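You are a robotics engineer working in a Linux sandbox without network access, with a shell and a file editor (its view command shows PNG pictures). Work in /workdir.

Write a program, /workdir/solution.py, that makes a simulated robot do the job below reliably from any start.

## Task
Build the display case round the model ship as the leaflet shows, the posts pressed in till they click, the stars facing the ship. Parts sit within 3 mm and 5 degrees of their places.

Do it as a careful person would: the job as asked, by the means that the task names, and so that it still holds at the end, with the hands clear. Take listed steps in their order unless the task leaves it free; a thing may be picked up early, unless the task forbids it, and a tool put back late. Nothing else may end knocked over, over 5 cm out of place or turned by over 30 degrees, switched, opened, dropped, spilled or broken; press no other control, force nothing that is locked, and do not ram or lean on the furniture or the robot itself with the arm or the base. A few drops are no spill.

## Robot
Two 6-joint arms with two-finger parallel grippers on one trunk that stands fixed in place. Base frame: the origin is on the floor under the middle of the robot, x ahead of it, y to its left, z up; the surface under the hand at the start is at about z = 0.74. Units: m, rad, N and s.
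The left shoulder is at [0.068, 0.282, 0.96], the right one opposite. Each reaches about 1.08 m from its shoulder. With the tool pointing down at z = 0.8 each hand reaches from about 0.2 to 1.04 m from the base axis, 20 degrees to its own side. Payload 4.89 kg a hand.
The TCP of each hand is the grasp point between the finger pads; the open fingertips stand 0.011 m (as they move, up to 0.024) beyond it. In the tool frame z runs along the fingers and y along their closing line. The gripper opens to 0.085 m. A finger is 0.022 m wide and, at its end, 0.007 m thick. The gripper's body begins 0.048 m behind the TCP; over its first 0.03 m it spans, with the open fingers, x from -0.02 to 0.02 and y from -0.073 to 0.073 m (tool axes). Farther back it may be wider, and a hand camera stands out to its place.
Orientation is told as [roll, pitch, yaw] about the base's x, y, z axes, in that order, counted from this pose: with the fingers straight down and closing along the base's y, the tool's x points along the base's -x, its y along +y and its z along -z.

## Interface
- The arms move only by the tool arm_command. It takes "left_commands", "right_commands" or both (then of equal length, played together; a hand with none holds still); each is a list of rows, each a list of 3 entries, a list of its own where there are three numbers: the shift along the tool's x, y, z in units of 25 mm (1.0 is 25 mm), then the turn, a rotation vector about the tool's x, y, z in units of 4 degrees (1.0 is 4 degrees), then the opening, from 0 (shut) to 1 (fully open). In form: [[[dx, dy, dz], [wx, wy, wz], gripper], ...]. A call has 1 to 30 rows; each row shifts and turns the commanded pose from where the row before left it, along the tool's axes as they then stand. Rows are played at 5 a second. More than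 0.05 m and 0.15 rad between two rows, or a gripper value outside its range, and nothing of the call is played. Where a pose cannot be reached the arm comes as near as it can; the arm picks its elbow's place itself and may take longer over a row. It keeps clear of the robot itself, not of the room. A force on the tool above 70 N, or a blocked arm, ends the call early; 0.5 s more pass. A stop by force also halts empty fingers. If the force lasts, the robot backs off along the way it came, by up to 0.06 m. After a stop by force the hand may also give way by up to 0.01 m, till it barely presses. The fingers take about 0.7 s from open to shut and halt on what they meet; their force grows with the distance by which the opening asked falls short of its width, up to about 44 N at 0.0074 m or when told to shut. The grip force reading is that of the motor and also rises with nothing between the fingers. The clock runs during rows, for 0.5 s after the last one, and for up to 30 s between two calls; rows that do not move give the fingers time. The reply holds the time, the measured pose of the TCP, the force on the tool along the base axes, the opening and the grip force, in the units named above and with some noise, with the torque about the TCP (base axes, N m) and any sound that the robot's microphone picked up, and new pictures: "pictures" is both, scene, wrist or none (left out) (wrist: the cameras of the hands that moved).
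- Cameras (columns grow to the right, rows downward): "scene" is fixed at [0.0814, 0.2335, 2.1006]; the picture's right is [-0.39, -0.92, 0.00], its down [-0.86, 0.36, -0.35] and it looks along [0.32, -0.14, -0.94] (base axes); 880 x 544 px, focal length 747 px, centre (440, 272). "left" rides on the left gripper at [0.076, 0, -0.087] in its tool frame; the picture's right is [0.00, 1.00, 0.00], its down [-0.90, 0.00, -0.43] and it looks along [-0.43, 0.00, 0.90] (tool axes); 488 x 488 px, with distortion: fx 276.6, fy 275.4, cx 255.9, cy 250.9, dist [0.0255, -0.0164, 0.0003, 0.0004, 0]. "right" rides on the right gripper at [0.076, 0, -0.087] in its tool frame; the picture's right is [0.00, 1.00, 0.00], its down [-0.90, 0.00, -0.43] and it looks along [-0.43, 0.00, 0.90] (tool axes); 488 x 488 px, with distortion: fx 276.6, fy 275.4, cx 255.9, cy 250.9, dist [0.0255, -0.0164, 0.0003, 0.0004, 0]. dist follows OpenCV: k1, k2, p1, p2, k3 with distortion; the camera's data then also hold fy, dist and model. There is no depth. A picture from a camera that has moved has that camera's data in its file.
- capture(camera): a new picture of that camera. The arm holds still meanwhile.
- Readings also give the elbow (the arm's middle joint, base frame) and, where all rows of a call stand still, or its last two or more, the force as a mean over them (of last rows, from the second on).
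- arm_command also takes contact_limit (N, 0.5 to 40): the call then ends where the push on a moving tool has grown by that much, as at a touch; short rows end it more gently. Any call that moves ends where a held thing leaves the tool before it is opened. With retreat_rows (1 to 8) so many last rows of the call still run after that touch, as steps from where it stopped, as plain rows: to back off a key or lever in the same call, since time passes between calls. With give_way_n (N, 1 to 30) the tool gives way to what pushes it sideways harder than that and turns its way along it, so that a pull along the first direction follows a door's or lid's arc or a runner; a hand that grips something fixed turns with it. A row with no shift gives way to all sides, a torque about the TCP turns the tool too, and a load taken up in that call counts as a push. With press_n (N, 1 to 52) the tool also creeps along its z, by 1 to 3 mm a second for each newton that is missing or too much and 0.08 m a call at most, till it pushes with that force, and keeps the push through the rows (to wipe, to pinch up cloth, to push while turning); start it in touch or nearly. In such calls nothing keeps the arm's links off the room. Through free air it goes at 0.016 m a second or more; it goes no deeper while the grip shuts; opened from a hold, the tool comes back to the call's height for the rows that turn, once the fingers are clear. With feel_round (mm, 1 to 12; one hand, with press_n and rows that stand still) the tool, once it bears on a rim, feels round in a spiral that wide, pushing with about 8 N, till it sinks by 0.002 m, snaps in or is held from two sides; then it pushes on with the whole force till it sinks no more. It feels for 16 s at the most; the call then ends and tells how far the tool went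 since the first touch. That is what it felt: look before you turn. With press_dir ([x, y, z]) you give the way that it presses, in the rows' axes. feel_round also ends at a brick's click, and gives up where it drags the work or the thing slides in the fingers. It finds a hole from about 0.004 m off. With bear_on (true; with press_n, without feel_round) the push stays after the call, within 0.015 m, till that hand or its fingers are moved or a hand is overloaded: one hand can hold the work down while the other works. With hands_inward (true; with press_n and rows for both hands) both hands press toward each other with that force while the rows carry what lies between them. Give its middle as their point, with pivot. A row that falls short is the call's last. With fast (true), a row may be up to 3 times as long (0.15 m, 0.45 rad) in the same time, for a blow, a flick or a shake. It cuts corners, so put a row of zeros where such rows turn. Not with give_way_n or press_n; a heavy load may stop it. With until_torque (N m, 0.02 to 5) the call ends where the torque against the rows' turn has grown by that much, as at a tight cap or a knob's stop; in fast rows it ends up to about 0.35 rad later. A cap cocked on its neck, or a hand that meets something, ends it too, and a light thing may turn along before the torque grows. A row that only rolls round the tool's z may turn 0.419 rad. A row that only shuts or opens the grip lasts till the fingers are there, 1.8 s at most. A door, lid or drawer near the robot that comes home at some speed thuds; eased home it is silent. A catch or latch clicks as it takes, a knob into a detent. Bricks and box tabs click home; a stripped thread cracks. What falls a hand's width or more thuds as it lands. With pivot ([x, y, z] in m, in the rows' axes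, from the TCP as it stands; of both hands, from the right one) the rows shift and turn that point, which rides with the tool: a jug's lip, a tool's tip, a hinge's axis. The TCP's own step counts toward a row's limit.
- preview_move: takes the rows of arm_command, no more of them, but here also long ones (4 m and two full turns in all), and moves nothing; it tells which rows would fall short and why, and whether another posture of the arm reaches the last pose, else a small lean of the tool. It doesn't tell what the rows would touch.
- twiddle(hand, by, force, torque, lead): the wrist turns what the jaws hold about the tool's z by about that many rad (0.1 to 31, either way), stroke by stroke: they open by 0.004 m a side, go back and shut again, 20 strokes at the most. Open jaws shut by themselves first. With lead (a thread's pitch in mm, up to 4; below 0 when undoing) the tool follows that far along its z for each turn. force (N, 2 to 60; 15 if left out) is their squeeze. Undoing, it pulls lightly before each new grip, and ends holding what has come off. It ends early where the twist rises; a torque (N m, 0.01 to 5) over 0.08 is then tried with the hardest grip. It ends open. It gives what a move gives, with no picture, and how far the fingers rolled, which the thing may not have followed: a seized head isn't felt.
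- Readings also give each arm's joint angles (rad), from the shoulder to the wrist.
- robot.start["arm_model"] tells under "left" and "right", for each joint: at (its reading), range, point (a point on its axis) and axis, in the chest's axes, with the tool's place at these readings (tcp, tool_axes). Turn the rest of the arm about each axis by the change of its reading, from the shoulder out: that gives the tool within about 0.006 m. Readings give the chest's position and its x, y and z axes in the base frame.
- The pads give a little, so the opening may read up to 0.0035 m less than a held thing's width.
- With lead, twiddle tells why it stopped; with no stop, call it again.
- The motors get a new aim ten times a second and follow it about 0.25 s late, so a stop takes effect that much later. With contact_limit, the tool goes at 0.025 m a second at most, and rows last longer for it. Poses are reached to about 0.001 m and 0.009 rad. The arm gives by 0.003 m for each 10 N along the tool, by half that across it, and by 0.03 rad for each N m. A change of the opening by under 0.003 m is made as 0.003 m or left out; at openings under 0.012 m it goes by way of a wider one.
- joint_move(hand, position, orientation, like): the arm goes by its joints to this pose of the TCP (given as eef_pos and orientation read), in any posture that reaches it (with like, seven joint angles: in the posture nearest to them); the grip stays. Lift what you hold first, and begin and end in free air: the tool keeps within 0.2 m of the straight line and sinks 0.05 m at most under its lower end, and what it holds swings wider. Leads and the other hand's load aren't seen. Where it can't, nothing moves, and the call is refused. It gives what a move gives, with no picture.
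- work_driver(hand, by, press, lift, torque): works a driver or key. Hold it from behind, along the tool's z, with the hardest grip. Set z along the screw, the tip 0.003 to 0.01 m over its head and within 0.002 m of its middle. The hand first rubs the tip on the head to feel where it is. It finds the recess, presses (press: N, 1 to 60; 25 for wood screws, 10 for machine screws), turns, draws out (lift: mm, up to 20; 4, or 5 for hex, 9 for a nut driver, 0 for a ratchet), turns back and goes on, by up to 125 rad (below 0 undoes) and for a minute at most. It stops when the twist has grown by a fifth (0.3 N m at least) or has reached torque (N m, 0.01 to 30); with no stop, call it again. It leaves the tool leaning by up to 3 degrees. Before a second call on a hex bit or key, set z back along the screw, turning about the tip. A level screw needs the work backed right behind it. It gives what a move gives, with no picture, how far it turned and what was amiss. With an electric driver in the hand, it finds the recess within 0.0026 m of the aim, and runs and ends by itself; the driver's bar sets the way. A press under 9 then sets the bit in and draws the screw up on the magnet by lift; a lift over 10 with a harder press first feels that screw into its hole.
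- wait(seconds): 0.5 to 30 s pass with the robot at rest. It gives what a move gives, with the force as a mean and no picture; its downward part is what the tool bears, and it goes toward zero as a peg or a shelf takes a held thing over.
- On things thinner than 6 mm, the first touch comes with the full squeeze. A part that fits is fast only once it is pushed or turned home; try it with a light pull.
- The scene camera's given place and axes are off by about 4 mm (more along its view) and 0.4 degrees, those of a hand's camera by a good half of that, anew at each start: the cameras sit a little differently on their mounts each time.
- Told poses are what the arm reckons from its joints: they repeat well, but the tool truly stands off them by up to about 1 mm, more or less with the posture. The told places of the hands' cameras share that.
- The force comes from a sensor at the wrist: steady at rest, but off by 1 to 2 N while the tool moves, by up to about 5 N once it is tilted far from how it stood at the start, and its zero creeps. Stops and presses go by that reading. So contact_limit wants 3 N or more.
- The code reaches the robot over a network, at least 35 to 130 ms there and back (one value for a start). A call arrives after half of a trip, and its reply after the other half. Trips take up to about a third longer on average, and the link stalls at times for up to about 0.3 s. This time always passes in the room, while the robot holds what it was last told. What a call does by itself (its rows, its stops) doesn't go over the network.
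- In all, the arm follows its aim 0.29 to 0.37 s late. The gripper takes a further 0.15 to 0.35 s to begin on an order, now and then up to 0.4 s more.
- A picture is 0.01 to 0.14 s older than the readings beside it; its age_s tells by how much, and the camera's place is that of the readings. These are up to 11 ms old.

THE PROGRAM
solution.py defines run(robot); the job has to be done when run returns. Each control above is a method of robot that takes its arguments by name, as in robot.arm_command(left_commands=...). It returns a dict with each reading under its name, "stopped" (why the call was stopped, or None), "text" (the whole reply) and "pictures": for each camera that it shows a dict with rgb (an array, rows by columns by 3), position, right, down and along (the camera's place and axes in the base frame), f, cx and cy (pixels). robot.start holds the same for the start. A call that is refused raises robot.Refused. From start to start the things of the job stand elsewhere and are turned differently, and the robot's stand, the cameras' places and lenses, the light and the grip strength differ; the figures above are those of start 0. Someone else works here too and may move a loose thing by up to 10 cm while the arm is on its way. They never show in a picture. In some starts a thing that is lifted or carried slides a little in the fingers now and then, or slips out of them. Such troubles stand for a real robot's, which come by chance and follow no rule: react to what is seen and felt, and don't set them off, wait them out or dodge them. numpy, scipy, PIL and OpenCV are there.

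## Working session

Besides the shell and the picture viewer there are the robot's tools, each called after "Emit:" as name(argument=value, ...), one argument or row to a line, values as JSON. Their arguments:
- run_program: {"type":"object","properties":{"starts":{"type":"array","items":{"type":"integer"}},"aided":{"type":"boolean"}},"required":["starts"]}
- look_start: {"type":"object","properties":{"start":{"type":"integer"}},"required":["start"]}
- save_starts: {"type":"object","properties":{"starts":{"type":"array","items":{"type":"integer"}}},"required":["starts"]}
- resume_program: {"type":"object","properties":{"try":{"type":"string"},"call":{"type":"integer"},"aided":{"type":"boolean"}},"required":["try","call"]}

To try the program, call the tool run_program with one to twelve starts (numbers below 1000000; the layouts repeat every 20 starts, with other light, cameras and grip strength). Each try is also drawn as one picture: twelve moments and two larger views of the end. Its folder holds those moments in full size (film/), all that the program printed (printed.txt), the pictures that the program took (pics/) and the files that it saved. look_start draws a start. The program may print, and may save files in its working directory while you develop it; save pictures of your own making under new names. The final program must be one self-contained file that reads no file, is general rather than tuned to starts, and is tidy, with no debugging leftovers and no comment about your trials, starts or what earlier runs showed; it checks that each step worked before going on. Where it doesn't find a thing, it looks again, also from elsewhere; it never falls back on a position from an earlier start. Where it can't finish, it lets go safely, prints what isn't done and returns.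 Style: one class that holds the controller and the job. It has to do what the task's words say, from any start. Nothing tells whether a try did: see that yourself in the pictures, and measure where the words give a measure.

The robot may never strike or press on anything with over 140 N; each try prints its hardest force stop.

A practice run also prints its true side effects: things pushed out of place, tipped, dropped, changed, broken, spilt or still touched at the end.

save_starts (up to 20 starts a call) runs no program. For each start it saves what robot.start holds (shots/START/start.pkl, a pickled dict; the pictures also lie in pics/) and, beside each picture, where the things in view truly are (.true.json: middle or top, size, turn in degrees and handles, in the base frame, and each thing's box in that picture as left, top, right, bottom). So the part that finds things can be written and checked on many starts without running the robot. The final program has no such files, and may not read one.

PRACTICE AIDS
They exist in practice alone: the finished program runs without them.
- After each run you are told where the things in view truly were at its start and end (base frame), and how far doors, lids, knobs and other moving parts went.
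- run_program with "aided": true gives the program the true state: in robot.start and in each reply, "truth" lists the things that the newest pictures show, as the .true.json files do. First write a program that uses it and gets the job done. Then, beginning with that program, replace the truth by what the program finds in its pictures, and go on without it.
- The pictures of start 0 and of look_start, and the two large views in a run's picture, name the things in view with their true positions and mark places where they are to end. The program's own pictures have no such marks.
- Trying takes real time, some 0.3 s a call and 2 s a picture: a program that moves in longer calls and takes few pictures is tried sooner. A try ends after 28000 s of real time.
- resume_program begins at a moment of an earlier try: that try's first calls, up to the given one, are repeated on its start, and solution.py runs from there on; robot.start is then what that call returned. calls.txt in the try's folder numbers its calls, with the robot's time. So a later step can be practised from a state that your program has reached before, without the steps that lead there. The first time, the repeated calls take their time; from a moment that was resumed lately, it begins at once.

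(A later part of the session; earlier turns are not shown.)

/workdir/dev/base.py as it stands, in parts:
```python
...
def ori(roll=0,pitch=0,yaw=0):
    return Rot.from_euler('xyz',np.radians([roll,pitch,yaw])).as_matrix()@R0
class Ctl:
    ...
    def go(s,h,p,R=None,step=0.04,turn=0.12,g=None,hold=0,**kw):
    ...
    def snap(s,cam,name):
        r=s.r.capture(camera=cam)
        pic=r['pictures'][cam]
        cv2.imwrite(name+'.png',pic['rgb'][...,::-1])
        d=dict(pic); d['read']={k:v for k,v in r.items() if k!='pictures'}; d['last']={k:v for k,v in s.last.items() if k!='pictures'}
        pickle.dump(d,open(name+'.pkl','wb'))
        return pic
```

View /workdir/pics/a.png

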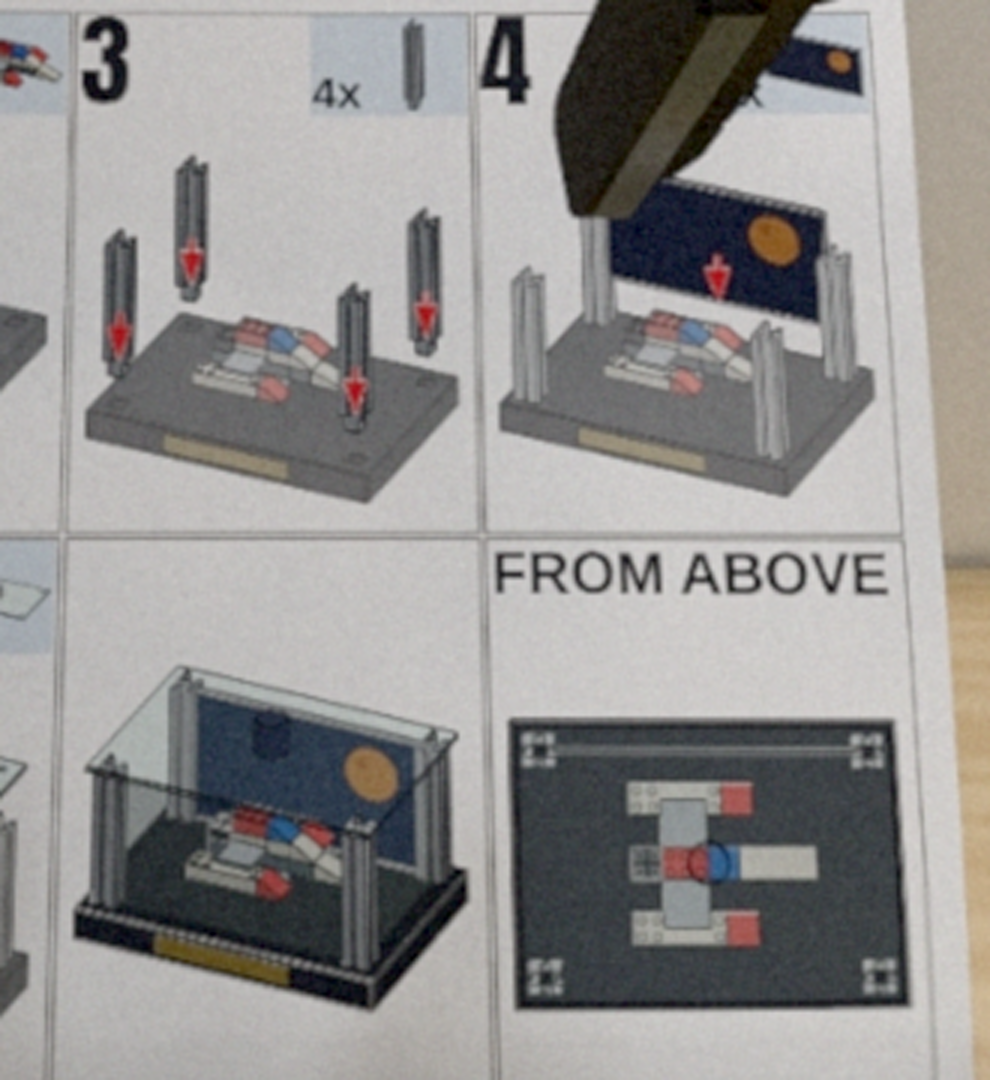

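View /workdir/pics/b.png

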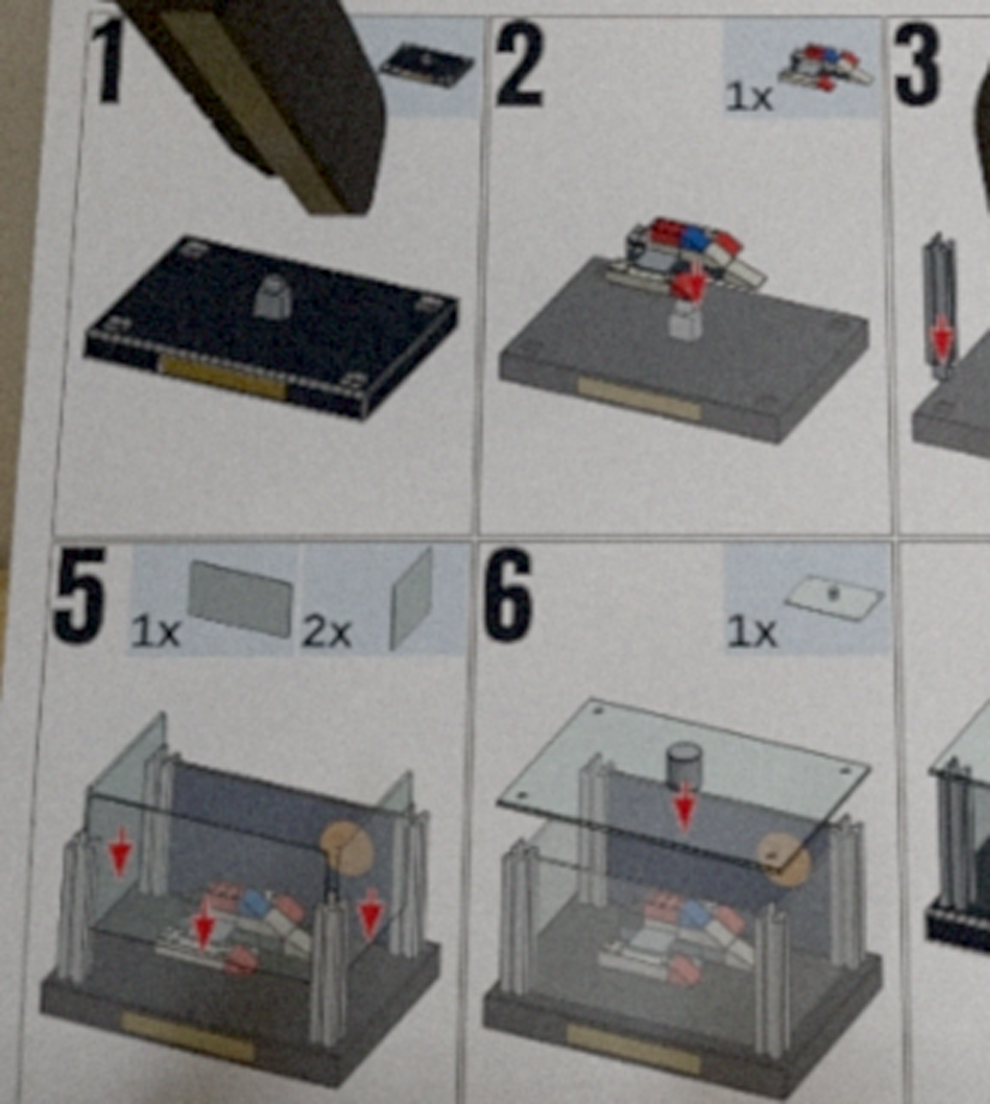

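View /workdir/pics/c.png

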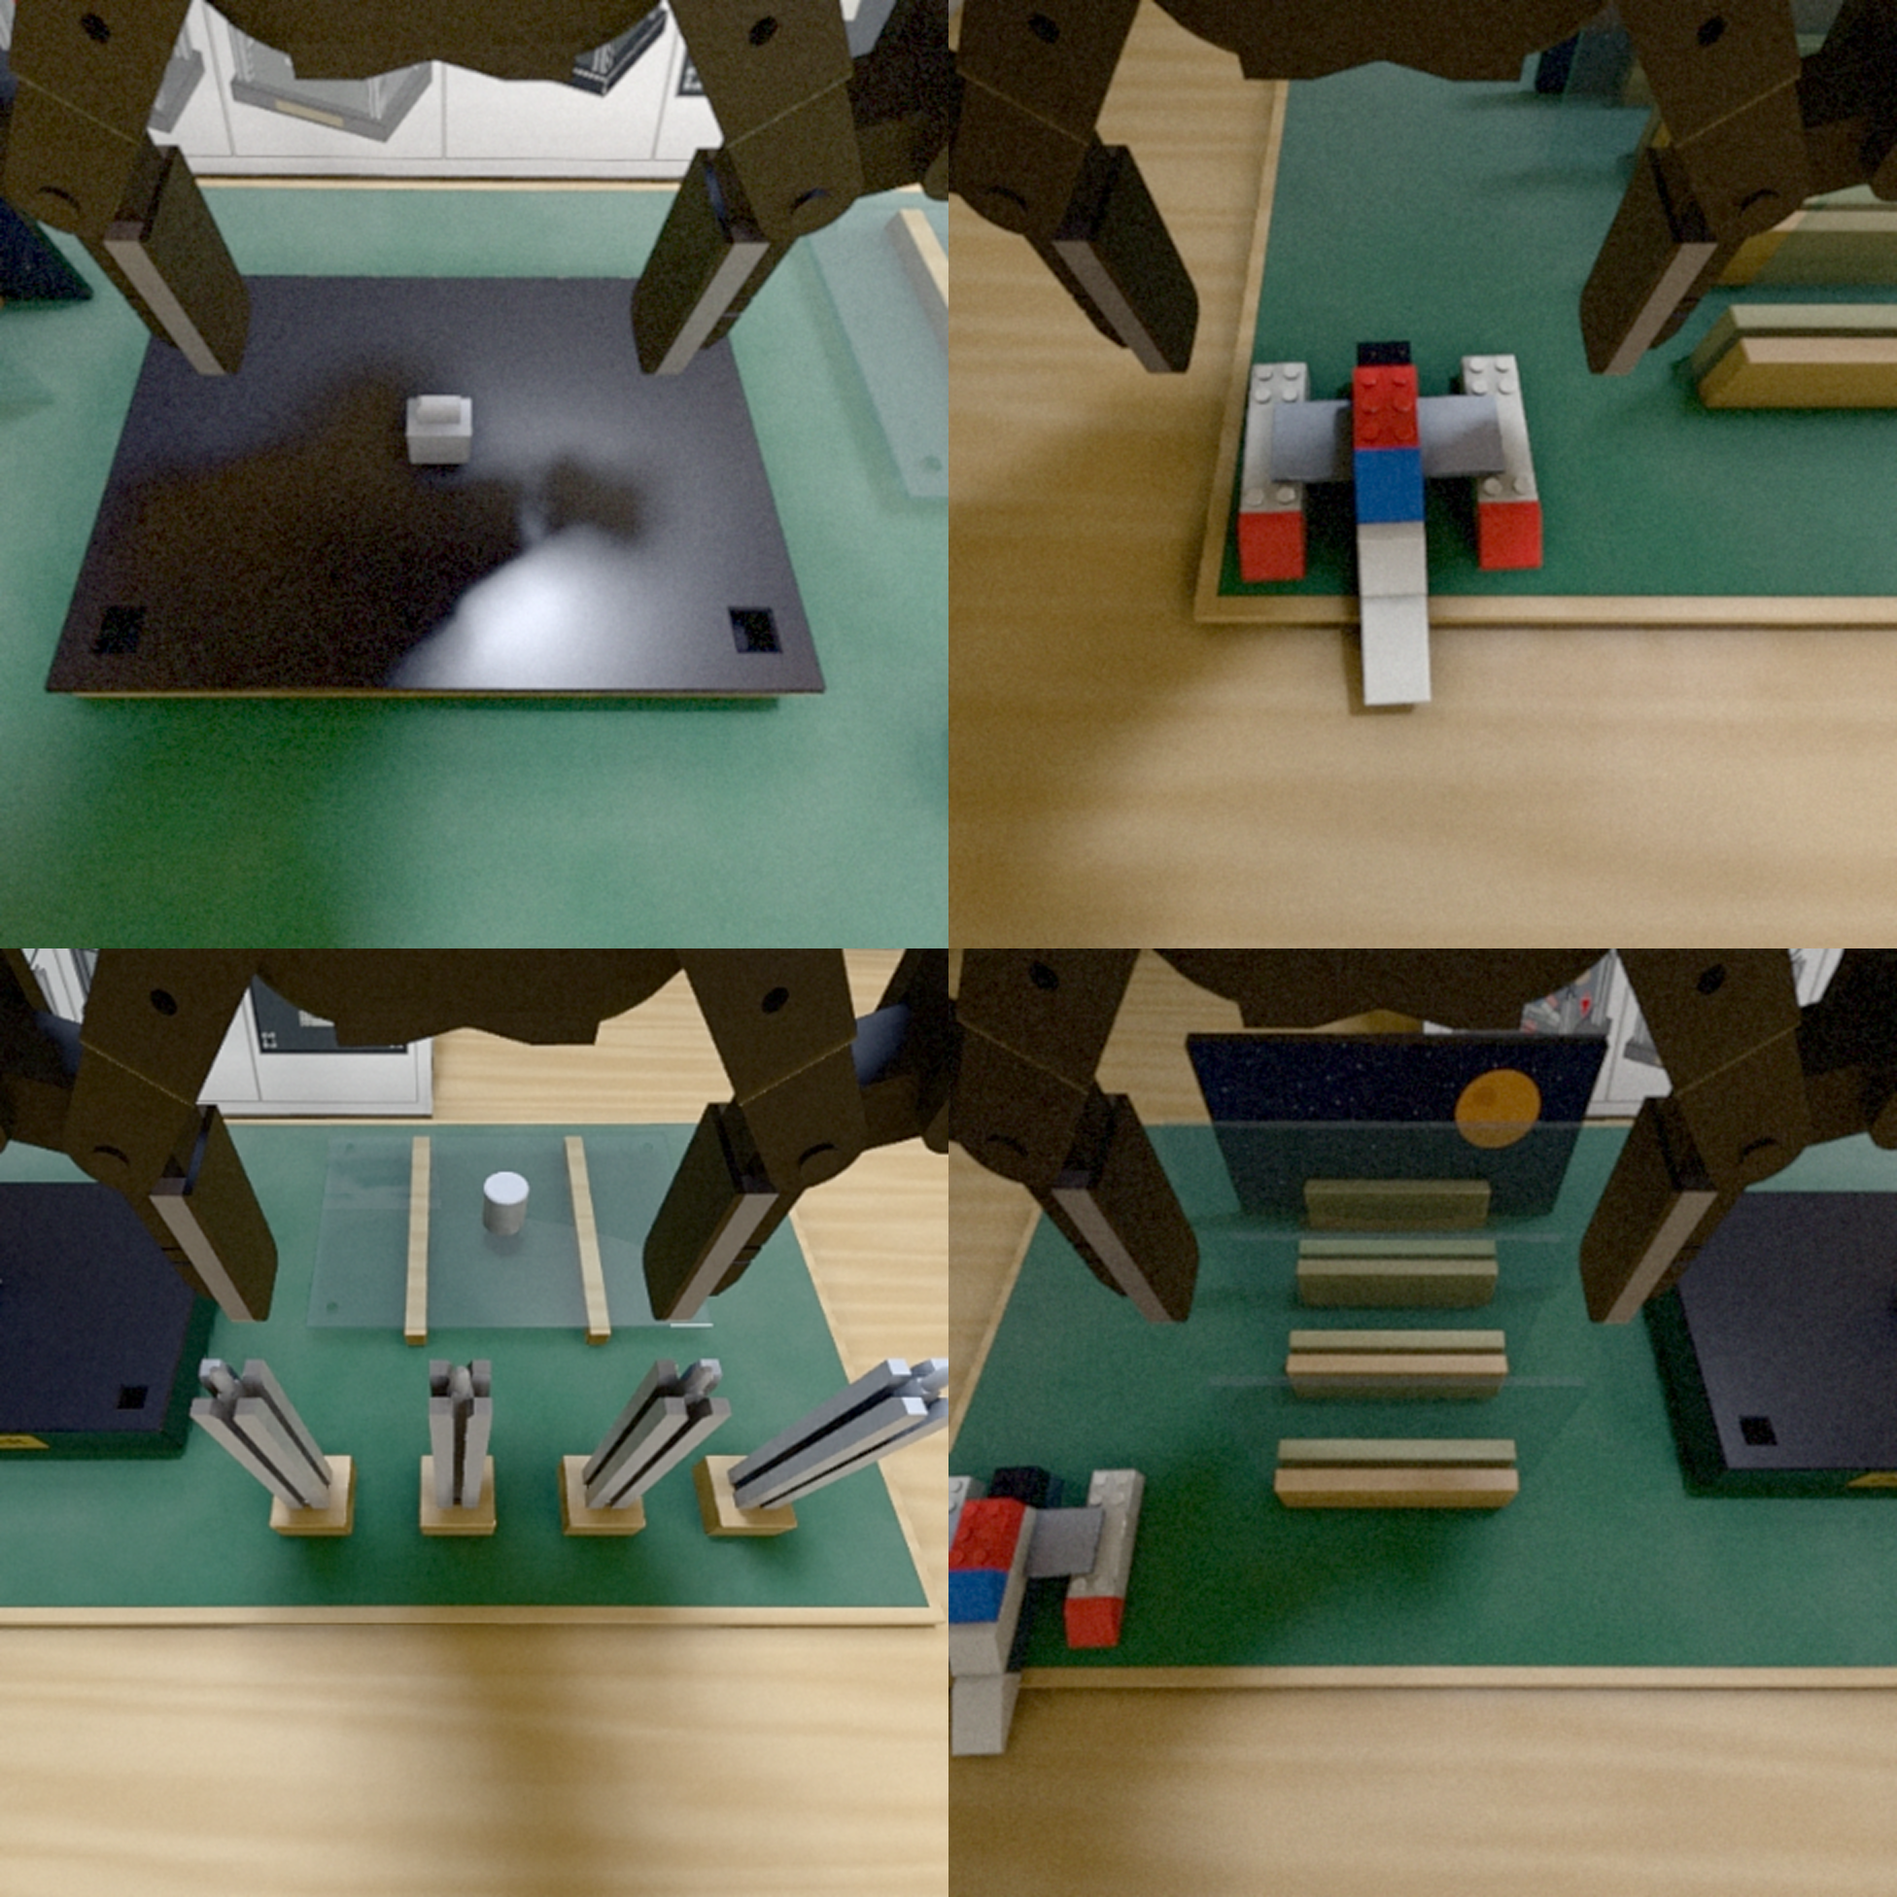

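View /workdir/runs/003_start0/film.png

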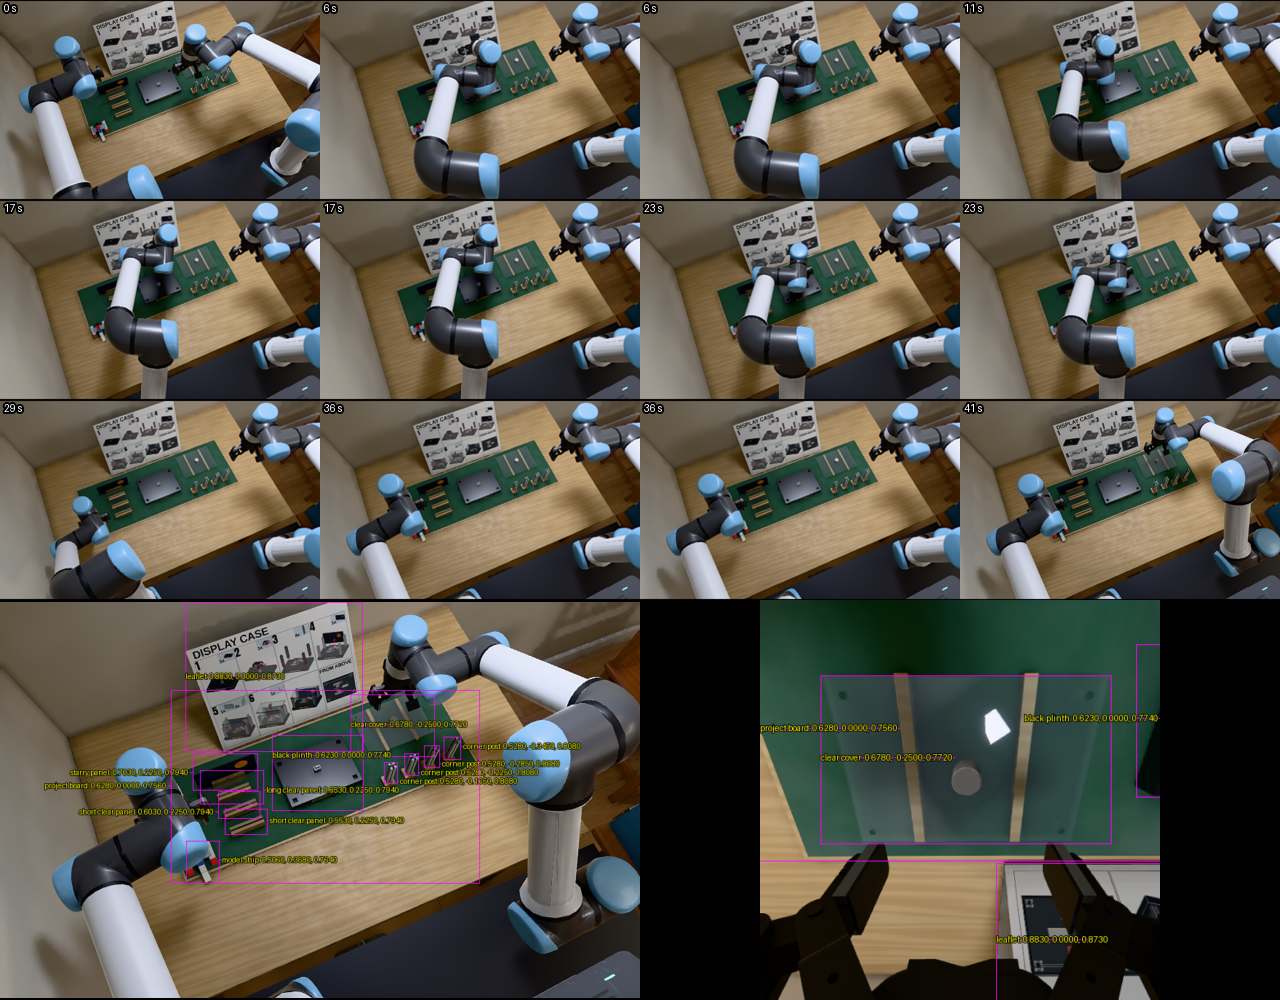

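```bash
cd /workdir/runs/003_start0; python3 -c "
import pickle
d=pickle.load(open('plinth.pkl','rb'))
print({k:v for k,v in d.items() if k not in('rgb','last','read')})
print(d['read'])
"
```

```text
{'position': array([5.452e-01, 1.000e-04, 9.273e-01]), 'right': array([-0.0011,  1.    , -0.0044]), 'down': array([0.9027, 0.0029, 0.4304]), 'along': array([ 0.4304, -0.0036, -0.9027]), 'f': 276.6, 'cx': 255.9, 'cy': 250.9, 'fy': 275.4, 'dist': array([ 0.0255, -0.0164,  0.0003,  0.0004,  0.    ]), 'model': 'radial', 'age_s': 0.079}
{'stopped': None, 'text': 'taken', 'taken': '', 'truth': [{'name': 'model ship', 'centre': [0.506, 0.368, 0.764], 'size': [0.096, 0.08, 0.03], 'yaw': -177.0, 'tilt': 0, 'foot_top_z': [0.749, 0.78]}, {'name': 'short clear panel', 'centre': [0.553, 0.225, 0.794], 'size': [0.104, 0.003, 0.09], 'yaw': -90.0, 'tilt': 0, 'foot_top_z': [0.749, 0.839]}, {'name': 'short clear panel', 'centre': [0.603, 0.225, 0.794], 'size': [0.104, 0.003, 0.09], 'yaw': -90.0, 'tilt': 0, 'foot_top_z': [0.749, 0.839]}, {'name': 'long clear panel', 'centre': [0.653, 0.225, 0.794], 'size': [0.164, 0.003, 0.09], 'yaw': -90.0, 'tilt': 0, 'foot_top_z': [0.749, 0.839]}, {'name': 'starry panel', 'centre': [0.703, 0.225, 0.794], 'size': [0.164, 0.003, 0.09], 'yaw': -90.0, 'tilt': 0, 'foot_top_z': [0.749, 0.839]}, {'name': 'clear cover', 'centre': [0.678, -0.25, 0.772], 'size': [0.196, 0.136, 0.026], 'yaw': -90.0, 'tilt': 0, 'foot_top_z': [0.759, 0.785]}, {'name': 'corner post', 'centre': [0.528, -0.165, 0.808], 'size': [0.016, 0.016, 0.113], 'yaw': -90.0, 'tilt': 0, 'foot_top_z': [0.752, 0.865]}, {'name': 'corner post', 'centre': [0.528, -0.225, 0.808], 'size': [0.016, 0.016, 0.113], 'yaw': -90.0, 'tilt': 0, 'foot_top_z': [0.752, 0.865]}, {'name': 'corner post', 'centre': [0.528,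 -0.285, 0.808], 'size': [0.016, 0.016, 0.113], 'yaw': -90.0, 'tilt': 0, 'foot_top_z': [0.752, 0.865]}, {'name': 'corner post', 'centre': [0.528, -0.345, 0.808], 'size': [0.016, 0.016, 0.113], 'yaw': -90.0, 'tilt': 0, 'foot_top_z': [0.752, 0.865]}, {'name': 'black plinth', 'centre': [0.623, 0.0, 0.774], 'size': [0.204, 0.144, 0.051], 'yaw': -90.0, 'tilt': 0, 'foot_top_z': [0.749, 0.8]}, {'name': 'project board', 'centre': [0.628, 0.0, 0.756], 'size': [0.84, 0.3, 0.033], 'yaw': -90.0, 'tilt': 0, 'foot_top_z': [0.74, 0.773]}, {'name': 'leaflet', 'centre': [0.883, 0.0, 0.873], 'size': [0.42, 0.193, 0.265], 'yaw': -90.0, 'tilt': 0, 'foot_top_z': [0.74, 1.005]}]}
```

```bash
cd /workdir && cat > dev/geo.py <<'EOF'
import numpy as np, cv2, pickle, json
def proj(c,P):
    P=np.asarray(P,float); d=P-c['position']
    z=d@c['along']; x=d@c['right']/z; y=d@c['down']/z
    if 'dist' in c:
        k1,k2,p1,p2,k3=c['dist']; r2=x*x+y*y; k=1+k1*r2+k2*r2**2+k3*r2**3
        x,y=x*k+2*p1*x*y+p2*(r2+2*x*x), y*k+p1*(r2+2*y*y)+2*p2*x*y
    return np.stack([c['f']*x+c['cx'],c.get('fy',c['f'])*y+c['cy']],-1)
def ray(c,uv):
    uv=np.asarray(uv,float).reshape(-1,1,2)
    K=np.array([[c['f'],0,c['cx']],[0,c.get('fy',c['f']),c['cy']],[0,0,1]])
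    n=cv2.undistortPoints(uv,K,np.array(c.get('dist',np.zeros(5)),float)).reshape(-1,2)
    return n[:,:1]*c['right']+n[:,1:]*c['down']+c['along']
def onplane(c,uv,z,n=(0,0,1)):
    d=ray(c,uv); n=np.array(n,float)
    return c['position']+d*((z-c['position']@n)/(d@n))[:,None]
def rect(c,o,u,v,w,h,res,interp=cv2.INTER_CUBIC):
    a,b=np.meshgrid((np.arange(int(w/res))+.5)*res-w/2,(np.arange(int(h/res))+.5)*res-h/2)
    P=np.array(o)+a[...,None]*np.array(u)+b[...,None]*np.array(v)
    m=proj(c,P).astype(np.float32)
    return cv2.remap(c['rgb'],m[...,0],m[...,1],interp)
def gam(im,g): return ((im/255.)**g*255).astype(np.uint8)
def save(n,im): cv2.imwrite('/workdir/pics/'+n+'.png',np.ascontiguousarray(im[...,::-1]) if im.ndim==3 else im)
def load(p): return pickle.load(open(p,'rb'))
def truth(s):
    T={}
    for c in ['scene','left','right']:
        for t in json.load(open(f'/workdir/shots/{s}/pics/000_{c}.true.json'))['things']:
            T.setdefault(t['name'],t)
    return T
def grid(ims,n):
    ims=list(ims)
    while len(ims)%n: ims.append(np.zeros_like(ims[0]))
    return np.vstack([np.hstack(ims[i:i+n]) for i in range(0,len(ims),n)])
EOF
cd dev; python3 -c "
from geo import *
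ims=[];ims2=[]
for s in range(20):
    c=load(f'/workdir/shots/{s}/start.pkl')['pictures']['scene']; px=truth(s)['black plinth']['centre'][0]
    a=np.radians(28)
    im=rect(c,[px+0.235,0,0.865],[0,-1,0],[-np.sin(a),0,-np.cos(a)],0.46,0.32,0.001)
    ims.append(im)
    ims2.append(rect(c,[px+0.08,0.225,0.794],[0,-1,0],[0,0,-1],0.23,0.12,0.0005))
save('a',grid(ims,4)); save('b',grid(ims2,4))
"
```

```text
(no output)
```

View /workdir/pics/a.png

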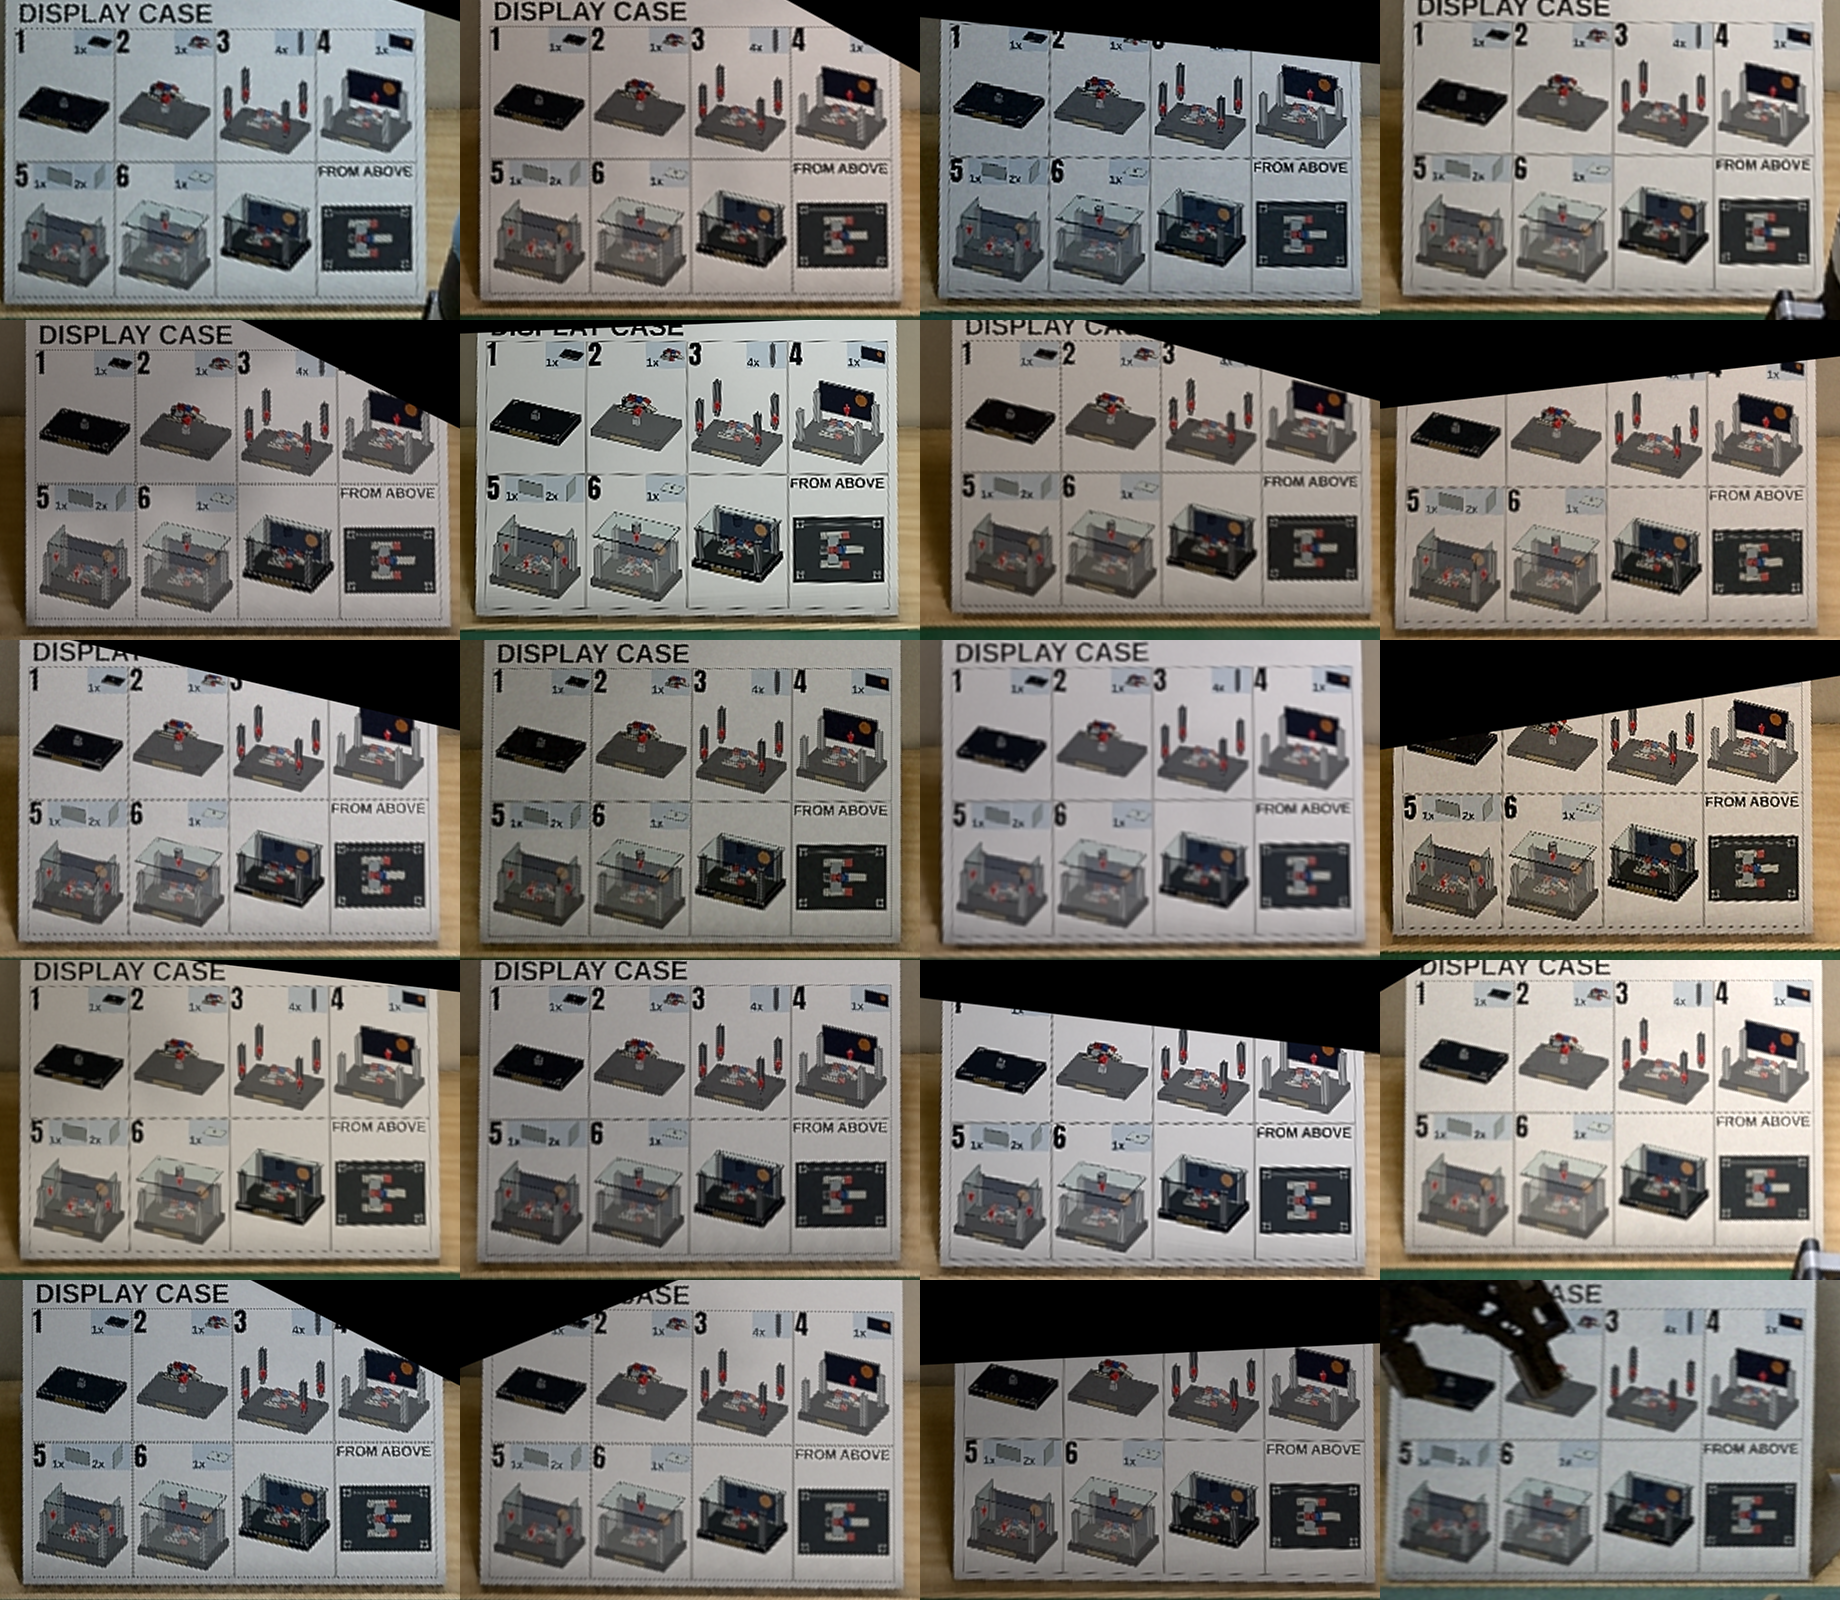

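View /workdir/pics/b.png

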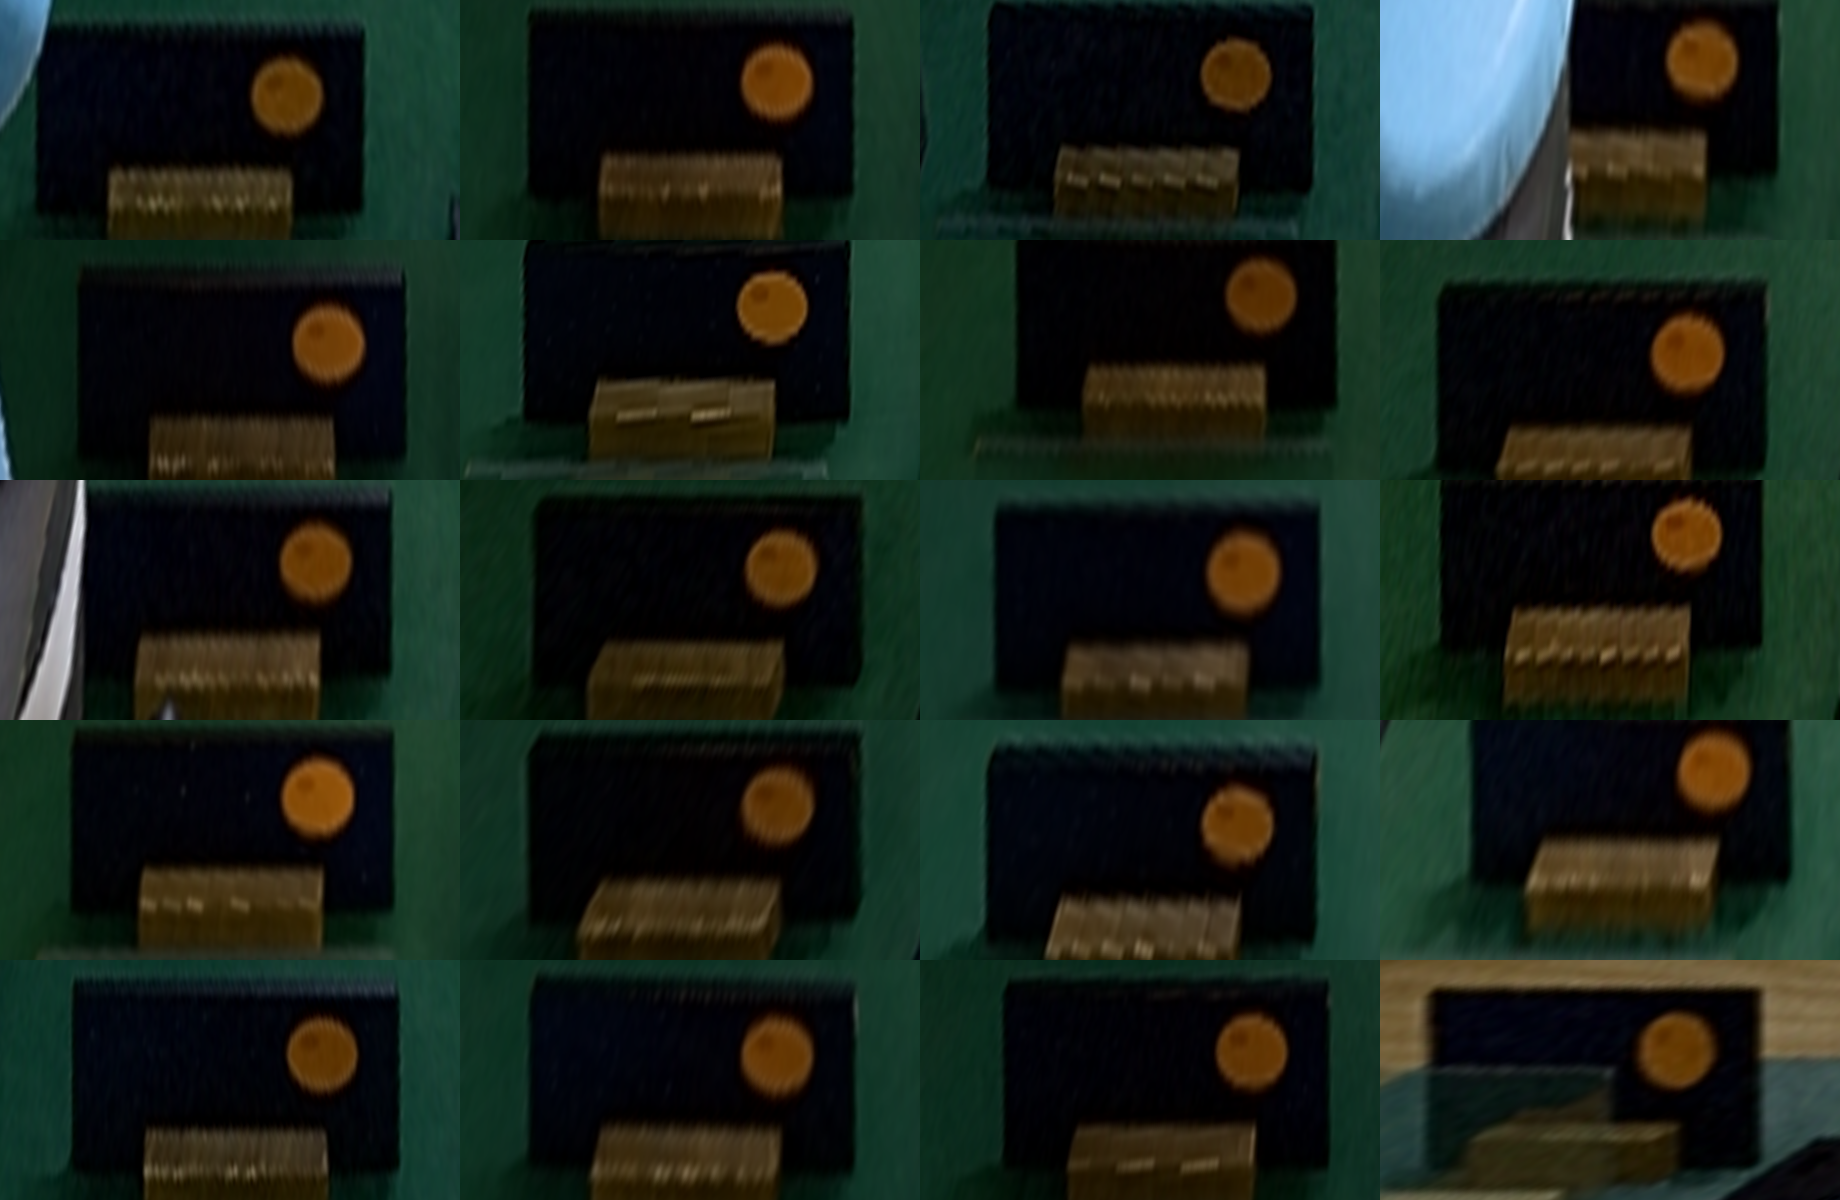

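```bash
cd /workdir && cat >> dev/base.py <<'EOF'
    def grip(s,h,g,n=4):
        s.g[h]=g
        s.last=s.r.arm_command(**{h+'_commands':[[[0,0,0],[0,0,0],g]]*n})
        print('grip',h,s.last['t'],s.last[h+'_grip_width'],s.last[h+'_gripper_force'],s.last[h+'_wrist_force'],s.last['stopped'],np.array(s.last[h+'_eef_pos'])-s.cmd[h][0])
    def tr(s,name,cam='scene'):
        r=s.r.capture(camera=cam)
        for t in r.get('truth',[]):
            if name in t['name']: print('  TRUE',t)
def camat(pc,R):
    return np.array(pc)-R@np.array([0.076,0,-0.087])
EOF
cat > dev/e2.py <<'EOF'
def run(robot):
    c=Ctl(robot)
    R=ori()
    c.go('left',[0.5,0.35,1.05])
    # plinth close-ups
    for i,(p,yaw) in enumerate([([0.623,0,0.815],0),([0.623+0.057,-0.087,0.80],0),([0.623-0.02,-0.087,0.80],0),([0.623,0.0,0.88],90),([0.623,0.0,0.815],90)]):
        c.go('right',[p[0],p[1],0.89],ori(0,0,yaw))
        c.go('right',p,ori(0,0,yaw),hold=2); c.snap('right',f'pl{i}')
        c.go('right',[p[0],p[1],0.89],ori(0,0,yaw))
    Rr=ori(0,-45,0)
    c.go('right',camat([0.45,0,0.95],Rr),Rr)
    c.go('right',camat([0.50,0,0.835],Rr),Rr,hold=2); c.snap('right','pl_front')
    c.go('right',camat([0.45,0,0.95],Rr),Rr)
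    c.go('right',[0.528,-0.165,0.92],R,g=0.45)
    c.go('right',[0.528,-0.165,0.88],R,hold=2); c.snap('right','post_top')
    c.go('right',[0.528,-0.165,0.845],R,hold=2); c.snap('right','post_pre')
    c.grip('right',0.0,6); c.snap('right','post_held0')
    c.go('right',[0.528,-0.165,0.865],R,step=0.005,hold=2)
    c.go('right',[0.528,-0.165,0.95],R); c.snap('right','post_held1'); c.tr('post')
    c.go('right',[0.5,-0.05,1.05],R,hold=2)
    Rl=ori(0,-60,-90)
    c.go('left',camat([0.5,0.25,0.98],Rl),Rl)
    c.go('left',camat([0.5,0.11,0.96],Rl),Rl,hold=2); c.snap('left','post_side0')
    c.go('left',camat([0.5,0.07,0.94],Rl),Rl,hold=2); c.snap('left','post_side1');c.tr('post','left')
    c.go('left',camat([0.5,0.25,0.98],Rl),Rl)
    c.go('left',[0.5,0.35,1.0],R)
    c.go('right',[0.528,-0.165,0.95],R)
    c.go('right',[0.528,-0.165,0.865],R)
    c.go('right',[0.528,-0.165,0.845],R,step=0.005,contact_limit=6)
    c.grip('right',0.45)
    c.go('right',[0.528,-0.165,0.95],R,g=0.45)
    c.go('right',[0.5,-0.3,1.0],R,g=1)
    # ship
    Rs=ori(0,0,3)
    c.go('left',[0.506+0.01,0.368,0.85],Rs,g=0.45,hold=2);c.snap('left','ship0')
    c.go('left',[0.506+0.01,0.368,0.80],Rs,g=0.45,hold=2);c.snap('left','ship1')
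    c.go('left',[0.506+0.01,0.368,0.783],Rs,step=0.005,contact_limit=5,hold=2);c.snap('left','ship2')
    c.grip('left',0.0,6);c.snap('left','ship3')
    c.go('left',[0.506+0.01,0.368,0.95],Rs,step=0.02);c.snap('left','ship4');c.tr('ship','left')
    c.go('left',[0.5,0.1,1.0],R,hold=2)
    Rr=ori(0,-60,90)
    c.go('right',camat([0.5,-0.2,0.98],Rr),Rr)
    c.go('right',camat([0.5,-0.07,0.98],Rr),Rr,hold=2); c.snap('right','ship_side')
    c.go('right',camat([0.5,-0.2,0.98],Rr),Rr)
    c.go('left',[0.5,0.1,1.0],ori(-60,0,0),hold=2)
    c.go('left',[0.5,0.1,1.0],ori(-85,0,0),hold=2)
    c.go('right',camat([0.5,-0.08,0.98],Rr),Rr,hold=2); c.snap('right','ship_under');c.tr('ship','right')
    c.go('right',camat([0.5,-0.2,0.98],Rr),Rr)
EOF
cat dev/base.py dev/e2.py > solution.py
```

```text
(no output)
```

Emit:
run_program(
  starts=[0],
  aided=true,
)

```text
start 0: the program ran to its end; ended at 95 s after 73 calls; force stops 0; side effects: case model is still touched; picture: runs/004_start0/film.png
truly, at the start (base frame, m): model ship middle [0.506, 0.368, 0.764], turned -177.0 degrees; short clear panel middle [0.553, 0.225, 0.794], turned -90.0 degrees; short clear panel middle [0.603, 0.225, 0.794], turned -90.0 degrees; long clear panel middle [0.653, 0.225, 0.794], turned -90.0 degrees; starry panel middle [0.703, 0.225, 0.794], turned -90.0 degrees; clear cover middle [0.678, -0.25, 0.772], turned -90.0 degrees; corner post middle [0.528, -0.165, 0.808], turned -90.0 degrees; corner post middle [0.528, -0.225, 0.808], turned -90.0 degrees; corner post middle [0.528, -0.285, 0.808], turned -90.0 degrees; corner post middle [0.528, -0.345, 0.808], turned -90.0 degrees; black plinth middle [0.623, 0.0, 0.774], turned -90.0 degrees; project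 board middle [0.628, 0.0, 0.756], turned -90.0 degrees; leaflet middle [0.883, 0.0, 0.873], turned -90.0 degrees
truly, at the end (base frame, m): model ship middle [0.49, 0.078, 0.998], turned 180.0 degrees; short clear panel middle [0.553, 0.225, 0.794], turned -90.0 degrees; short clear panel middle [0.603, 0.225, 0.794], turned -90.0 degrees; long clear panel middle [0.653, 0.225, 0.794], turned -90.0 degrees; starry panel middle [0.703, 0.225, 0.794], turned -90.0 degrees; clear cover middle [0.678, -0.25, 0.772], turned -90.0 degrees; corner post middle [0.528, -0.165, 0.808], turned -90.0 degrees; corner post middle [0.528, -0.225, 0.808], turned -90.0 degrees; corner post middle [0.528, -0.285, 0.808], turned -90.0 degrees; corner post middle [0.528, -0.345, 0.808], turned -90.0 degrees; black plinth middle [0.623, 0.0, 0.774], turned -90.0 degrees; project board middle [0.628, 0.0, 0.756], turned -90.0 degrees; leaflet middle [0.883, 0.0, 0.873], turned -90.0 degrees
-0.8] w 0.0161 43.9
right t 60.1 to [ 0.528 -0.165  0.865] err mm [-0.2 -0.2 -0.1] deg [0.   0.   0.17] F [-0.3, 0.3, -0.3] w 0.0161 43.8
right t 61.8 to [ 0.528 -0.165  0.845] err mm [ 0.2 -0.5  0.3] deg [0.   0.   0.17] F [0.1, 0.4, -0.3] w 0.0161 43.8
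grip right 63.7 0.0381 0.0 [0.1, 0.2, 0.4] None [ 0.0002 -0.0005  0.0003]
right t 65.0 to [ 0.528 -0.165  0.95 ] err mm [ 0.1 -0.3  0.4] deg [ 0.   -0.11  0.17] F [-0.1, 0.1, -0.5] w 0.0381 0.1
right t 66.5 to [ 0.5 -0.3  1. ] err mm [-0.2 -0.1  0.3] deg [ 0.34 -0.29  0.23] F [-0.2, 0.3, -0.1] w 0.0849 0.0
left t 68.5 to [0.516 0.368 0.85 ] err mm [ 0.  -0.1 -0.4] deg [ 0.12 -0.11 -0.14] F [0.2, 0.0, 0.0] w 0.0384 0.1
left t 70.0 to [0.516 0.368 0.8  ] err mm [ 0.5 -0.1 -0.4] deg [ 0.12 -0.11 -0.14] F [0.0, -0.1, -0.1] w 0.0384 0.0
STOP stopped in row 6 (left hand): the force on the tool changed by as much as was asked; the commanded pose now lies on the row's line, as far along as the tool got
left t 71.8 to [0.516 0.368 0.783] err mm [0.9 0.2 1.7] deg [ 0.12 -0.11 -0.14] F [-0.1, -0.1, 1.4] w 0.0384 0.1
grip left 74.4 0.0155 43.6 [0.1, 0.1, 3.9] None [ 1.0e-04 -2.0e-04  1.5e-03]
left t 77.0 to [0.516 0.368 0.95 ] err mm [-0.4 -0.2  0.5] deg [ 0.12 -0.11 -0.14] F [-0.3, -0.8, 0.0] w 0.0155 43.8
  TRUE {'name': 'model ship', 'centre': [0.505, 0.368, 0.928], 'size': [0.096, 0.08, 0.03], 'yaw': -177.0, 'tilt': 0, 'foot_top_z': [0.913, 0.944]}
left t 79.7 to [0.5 0.1 1. ] err mm [-0.1 -0.2 -0.8] deg [0.   0.   0.17] F [-0.3, -0.3, -0.1] w 0.0155 44.1
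right t 83.6 to [ 0.5    -0.0867  1.0023] err mm [-0.1  0.6  0.6] deg [ 0.1  -0.2   0.35] F [-1.8, -0.5, 0.5] w 0.0849 0.1
right t 85.5 to [0.5    0.0433 1.0023] err mm [-1.1  0.4  1.6] deg [-0.01 -0.2   0.35] F [-1.7, -0.6, 0.5] w 0.0849 0.0
right t 87.0 to [ 0.5    -0.0867  1.0023] err mm [-0.5  0.1  1. ] deg [ 0.28 -0.14  0.28] F [-1.8, 0.0, 0.0] w 0.0849 0.1
left t 90.0 to [0.5 0.1 1. ] err mm [ 0.6 -0.1 -0.3] deg [-0.1   0.11  0.11] F [-0.7, -1.6, 0.5] w 0.0155 43.1
left t 91.9 to [0.5 0.1 1. ] err mm [ 0.3 -0.1  0.1] deg [ 0.2   0.23 -0.  ] F [-1.6, -1.1, -0.7] w 0.0155 44.5
right t 93.6 to [0.5    0.0333 1.0023] err mm [-1.2  0.6  1. ] deg [-0.01 -0.2   0.35] F [-2.2, -0.9, 0.6] w 0.0849 0.1
  TRUE {'name': 'model ship', 'centre': [0.49, 0.078, 0.998], 'size': [0.096, 0.08, 0.03], 'yaw': 180.0, 'tilt': 85, 'foot_top_z': [0.957, 1.039]}
right t 95.0 to [ 0.5    -0.0867  1.0023] err mm [-0.9  0.5  0.8] deg [ 0.33 -0.2   0.29] F [-1.5, 0.2, 0.4] w 0.0849 0.1
```

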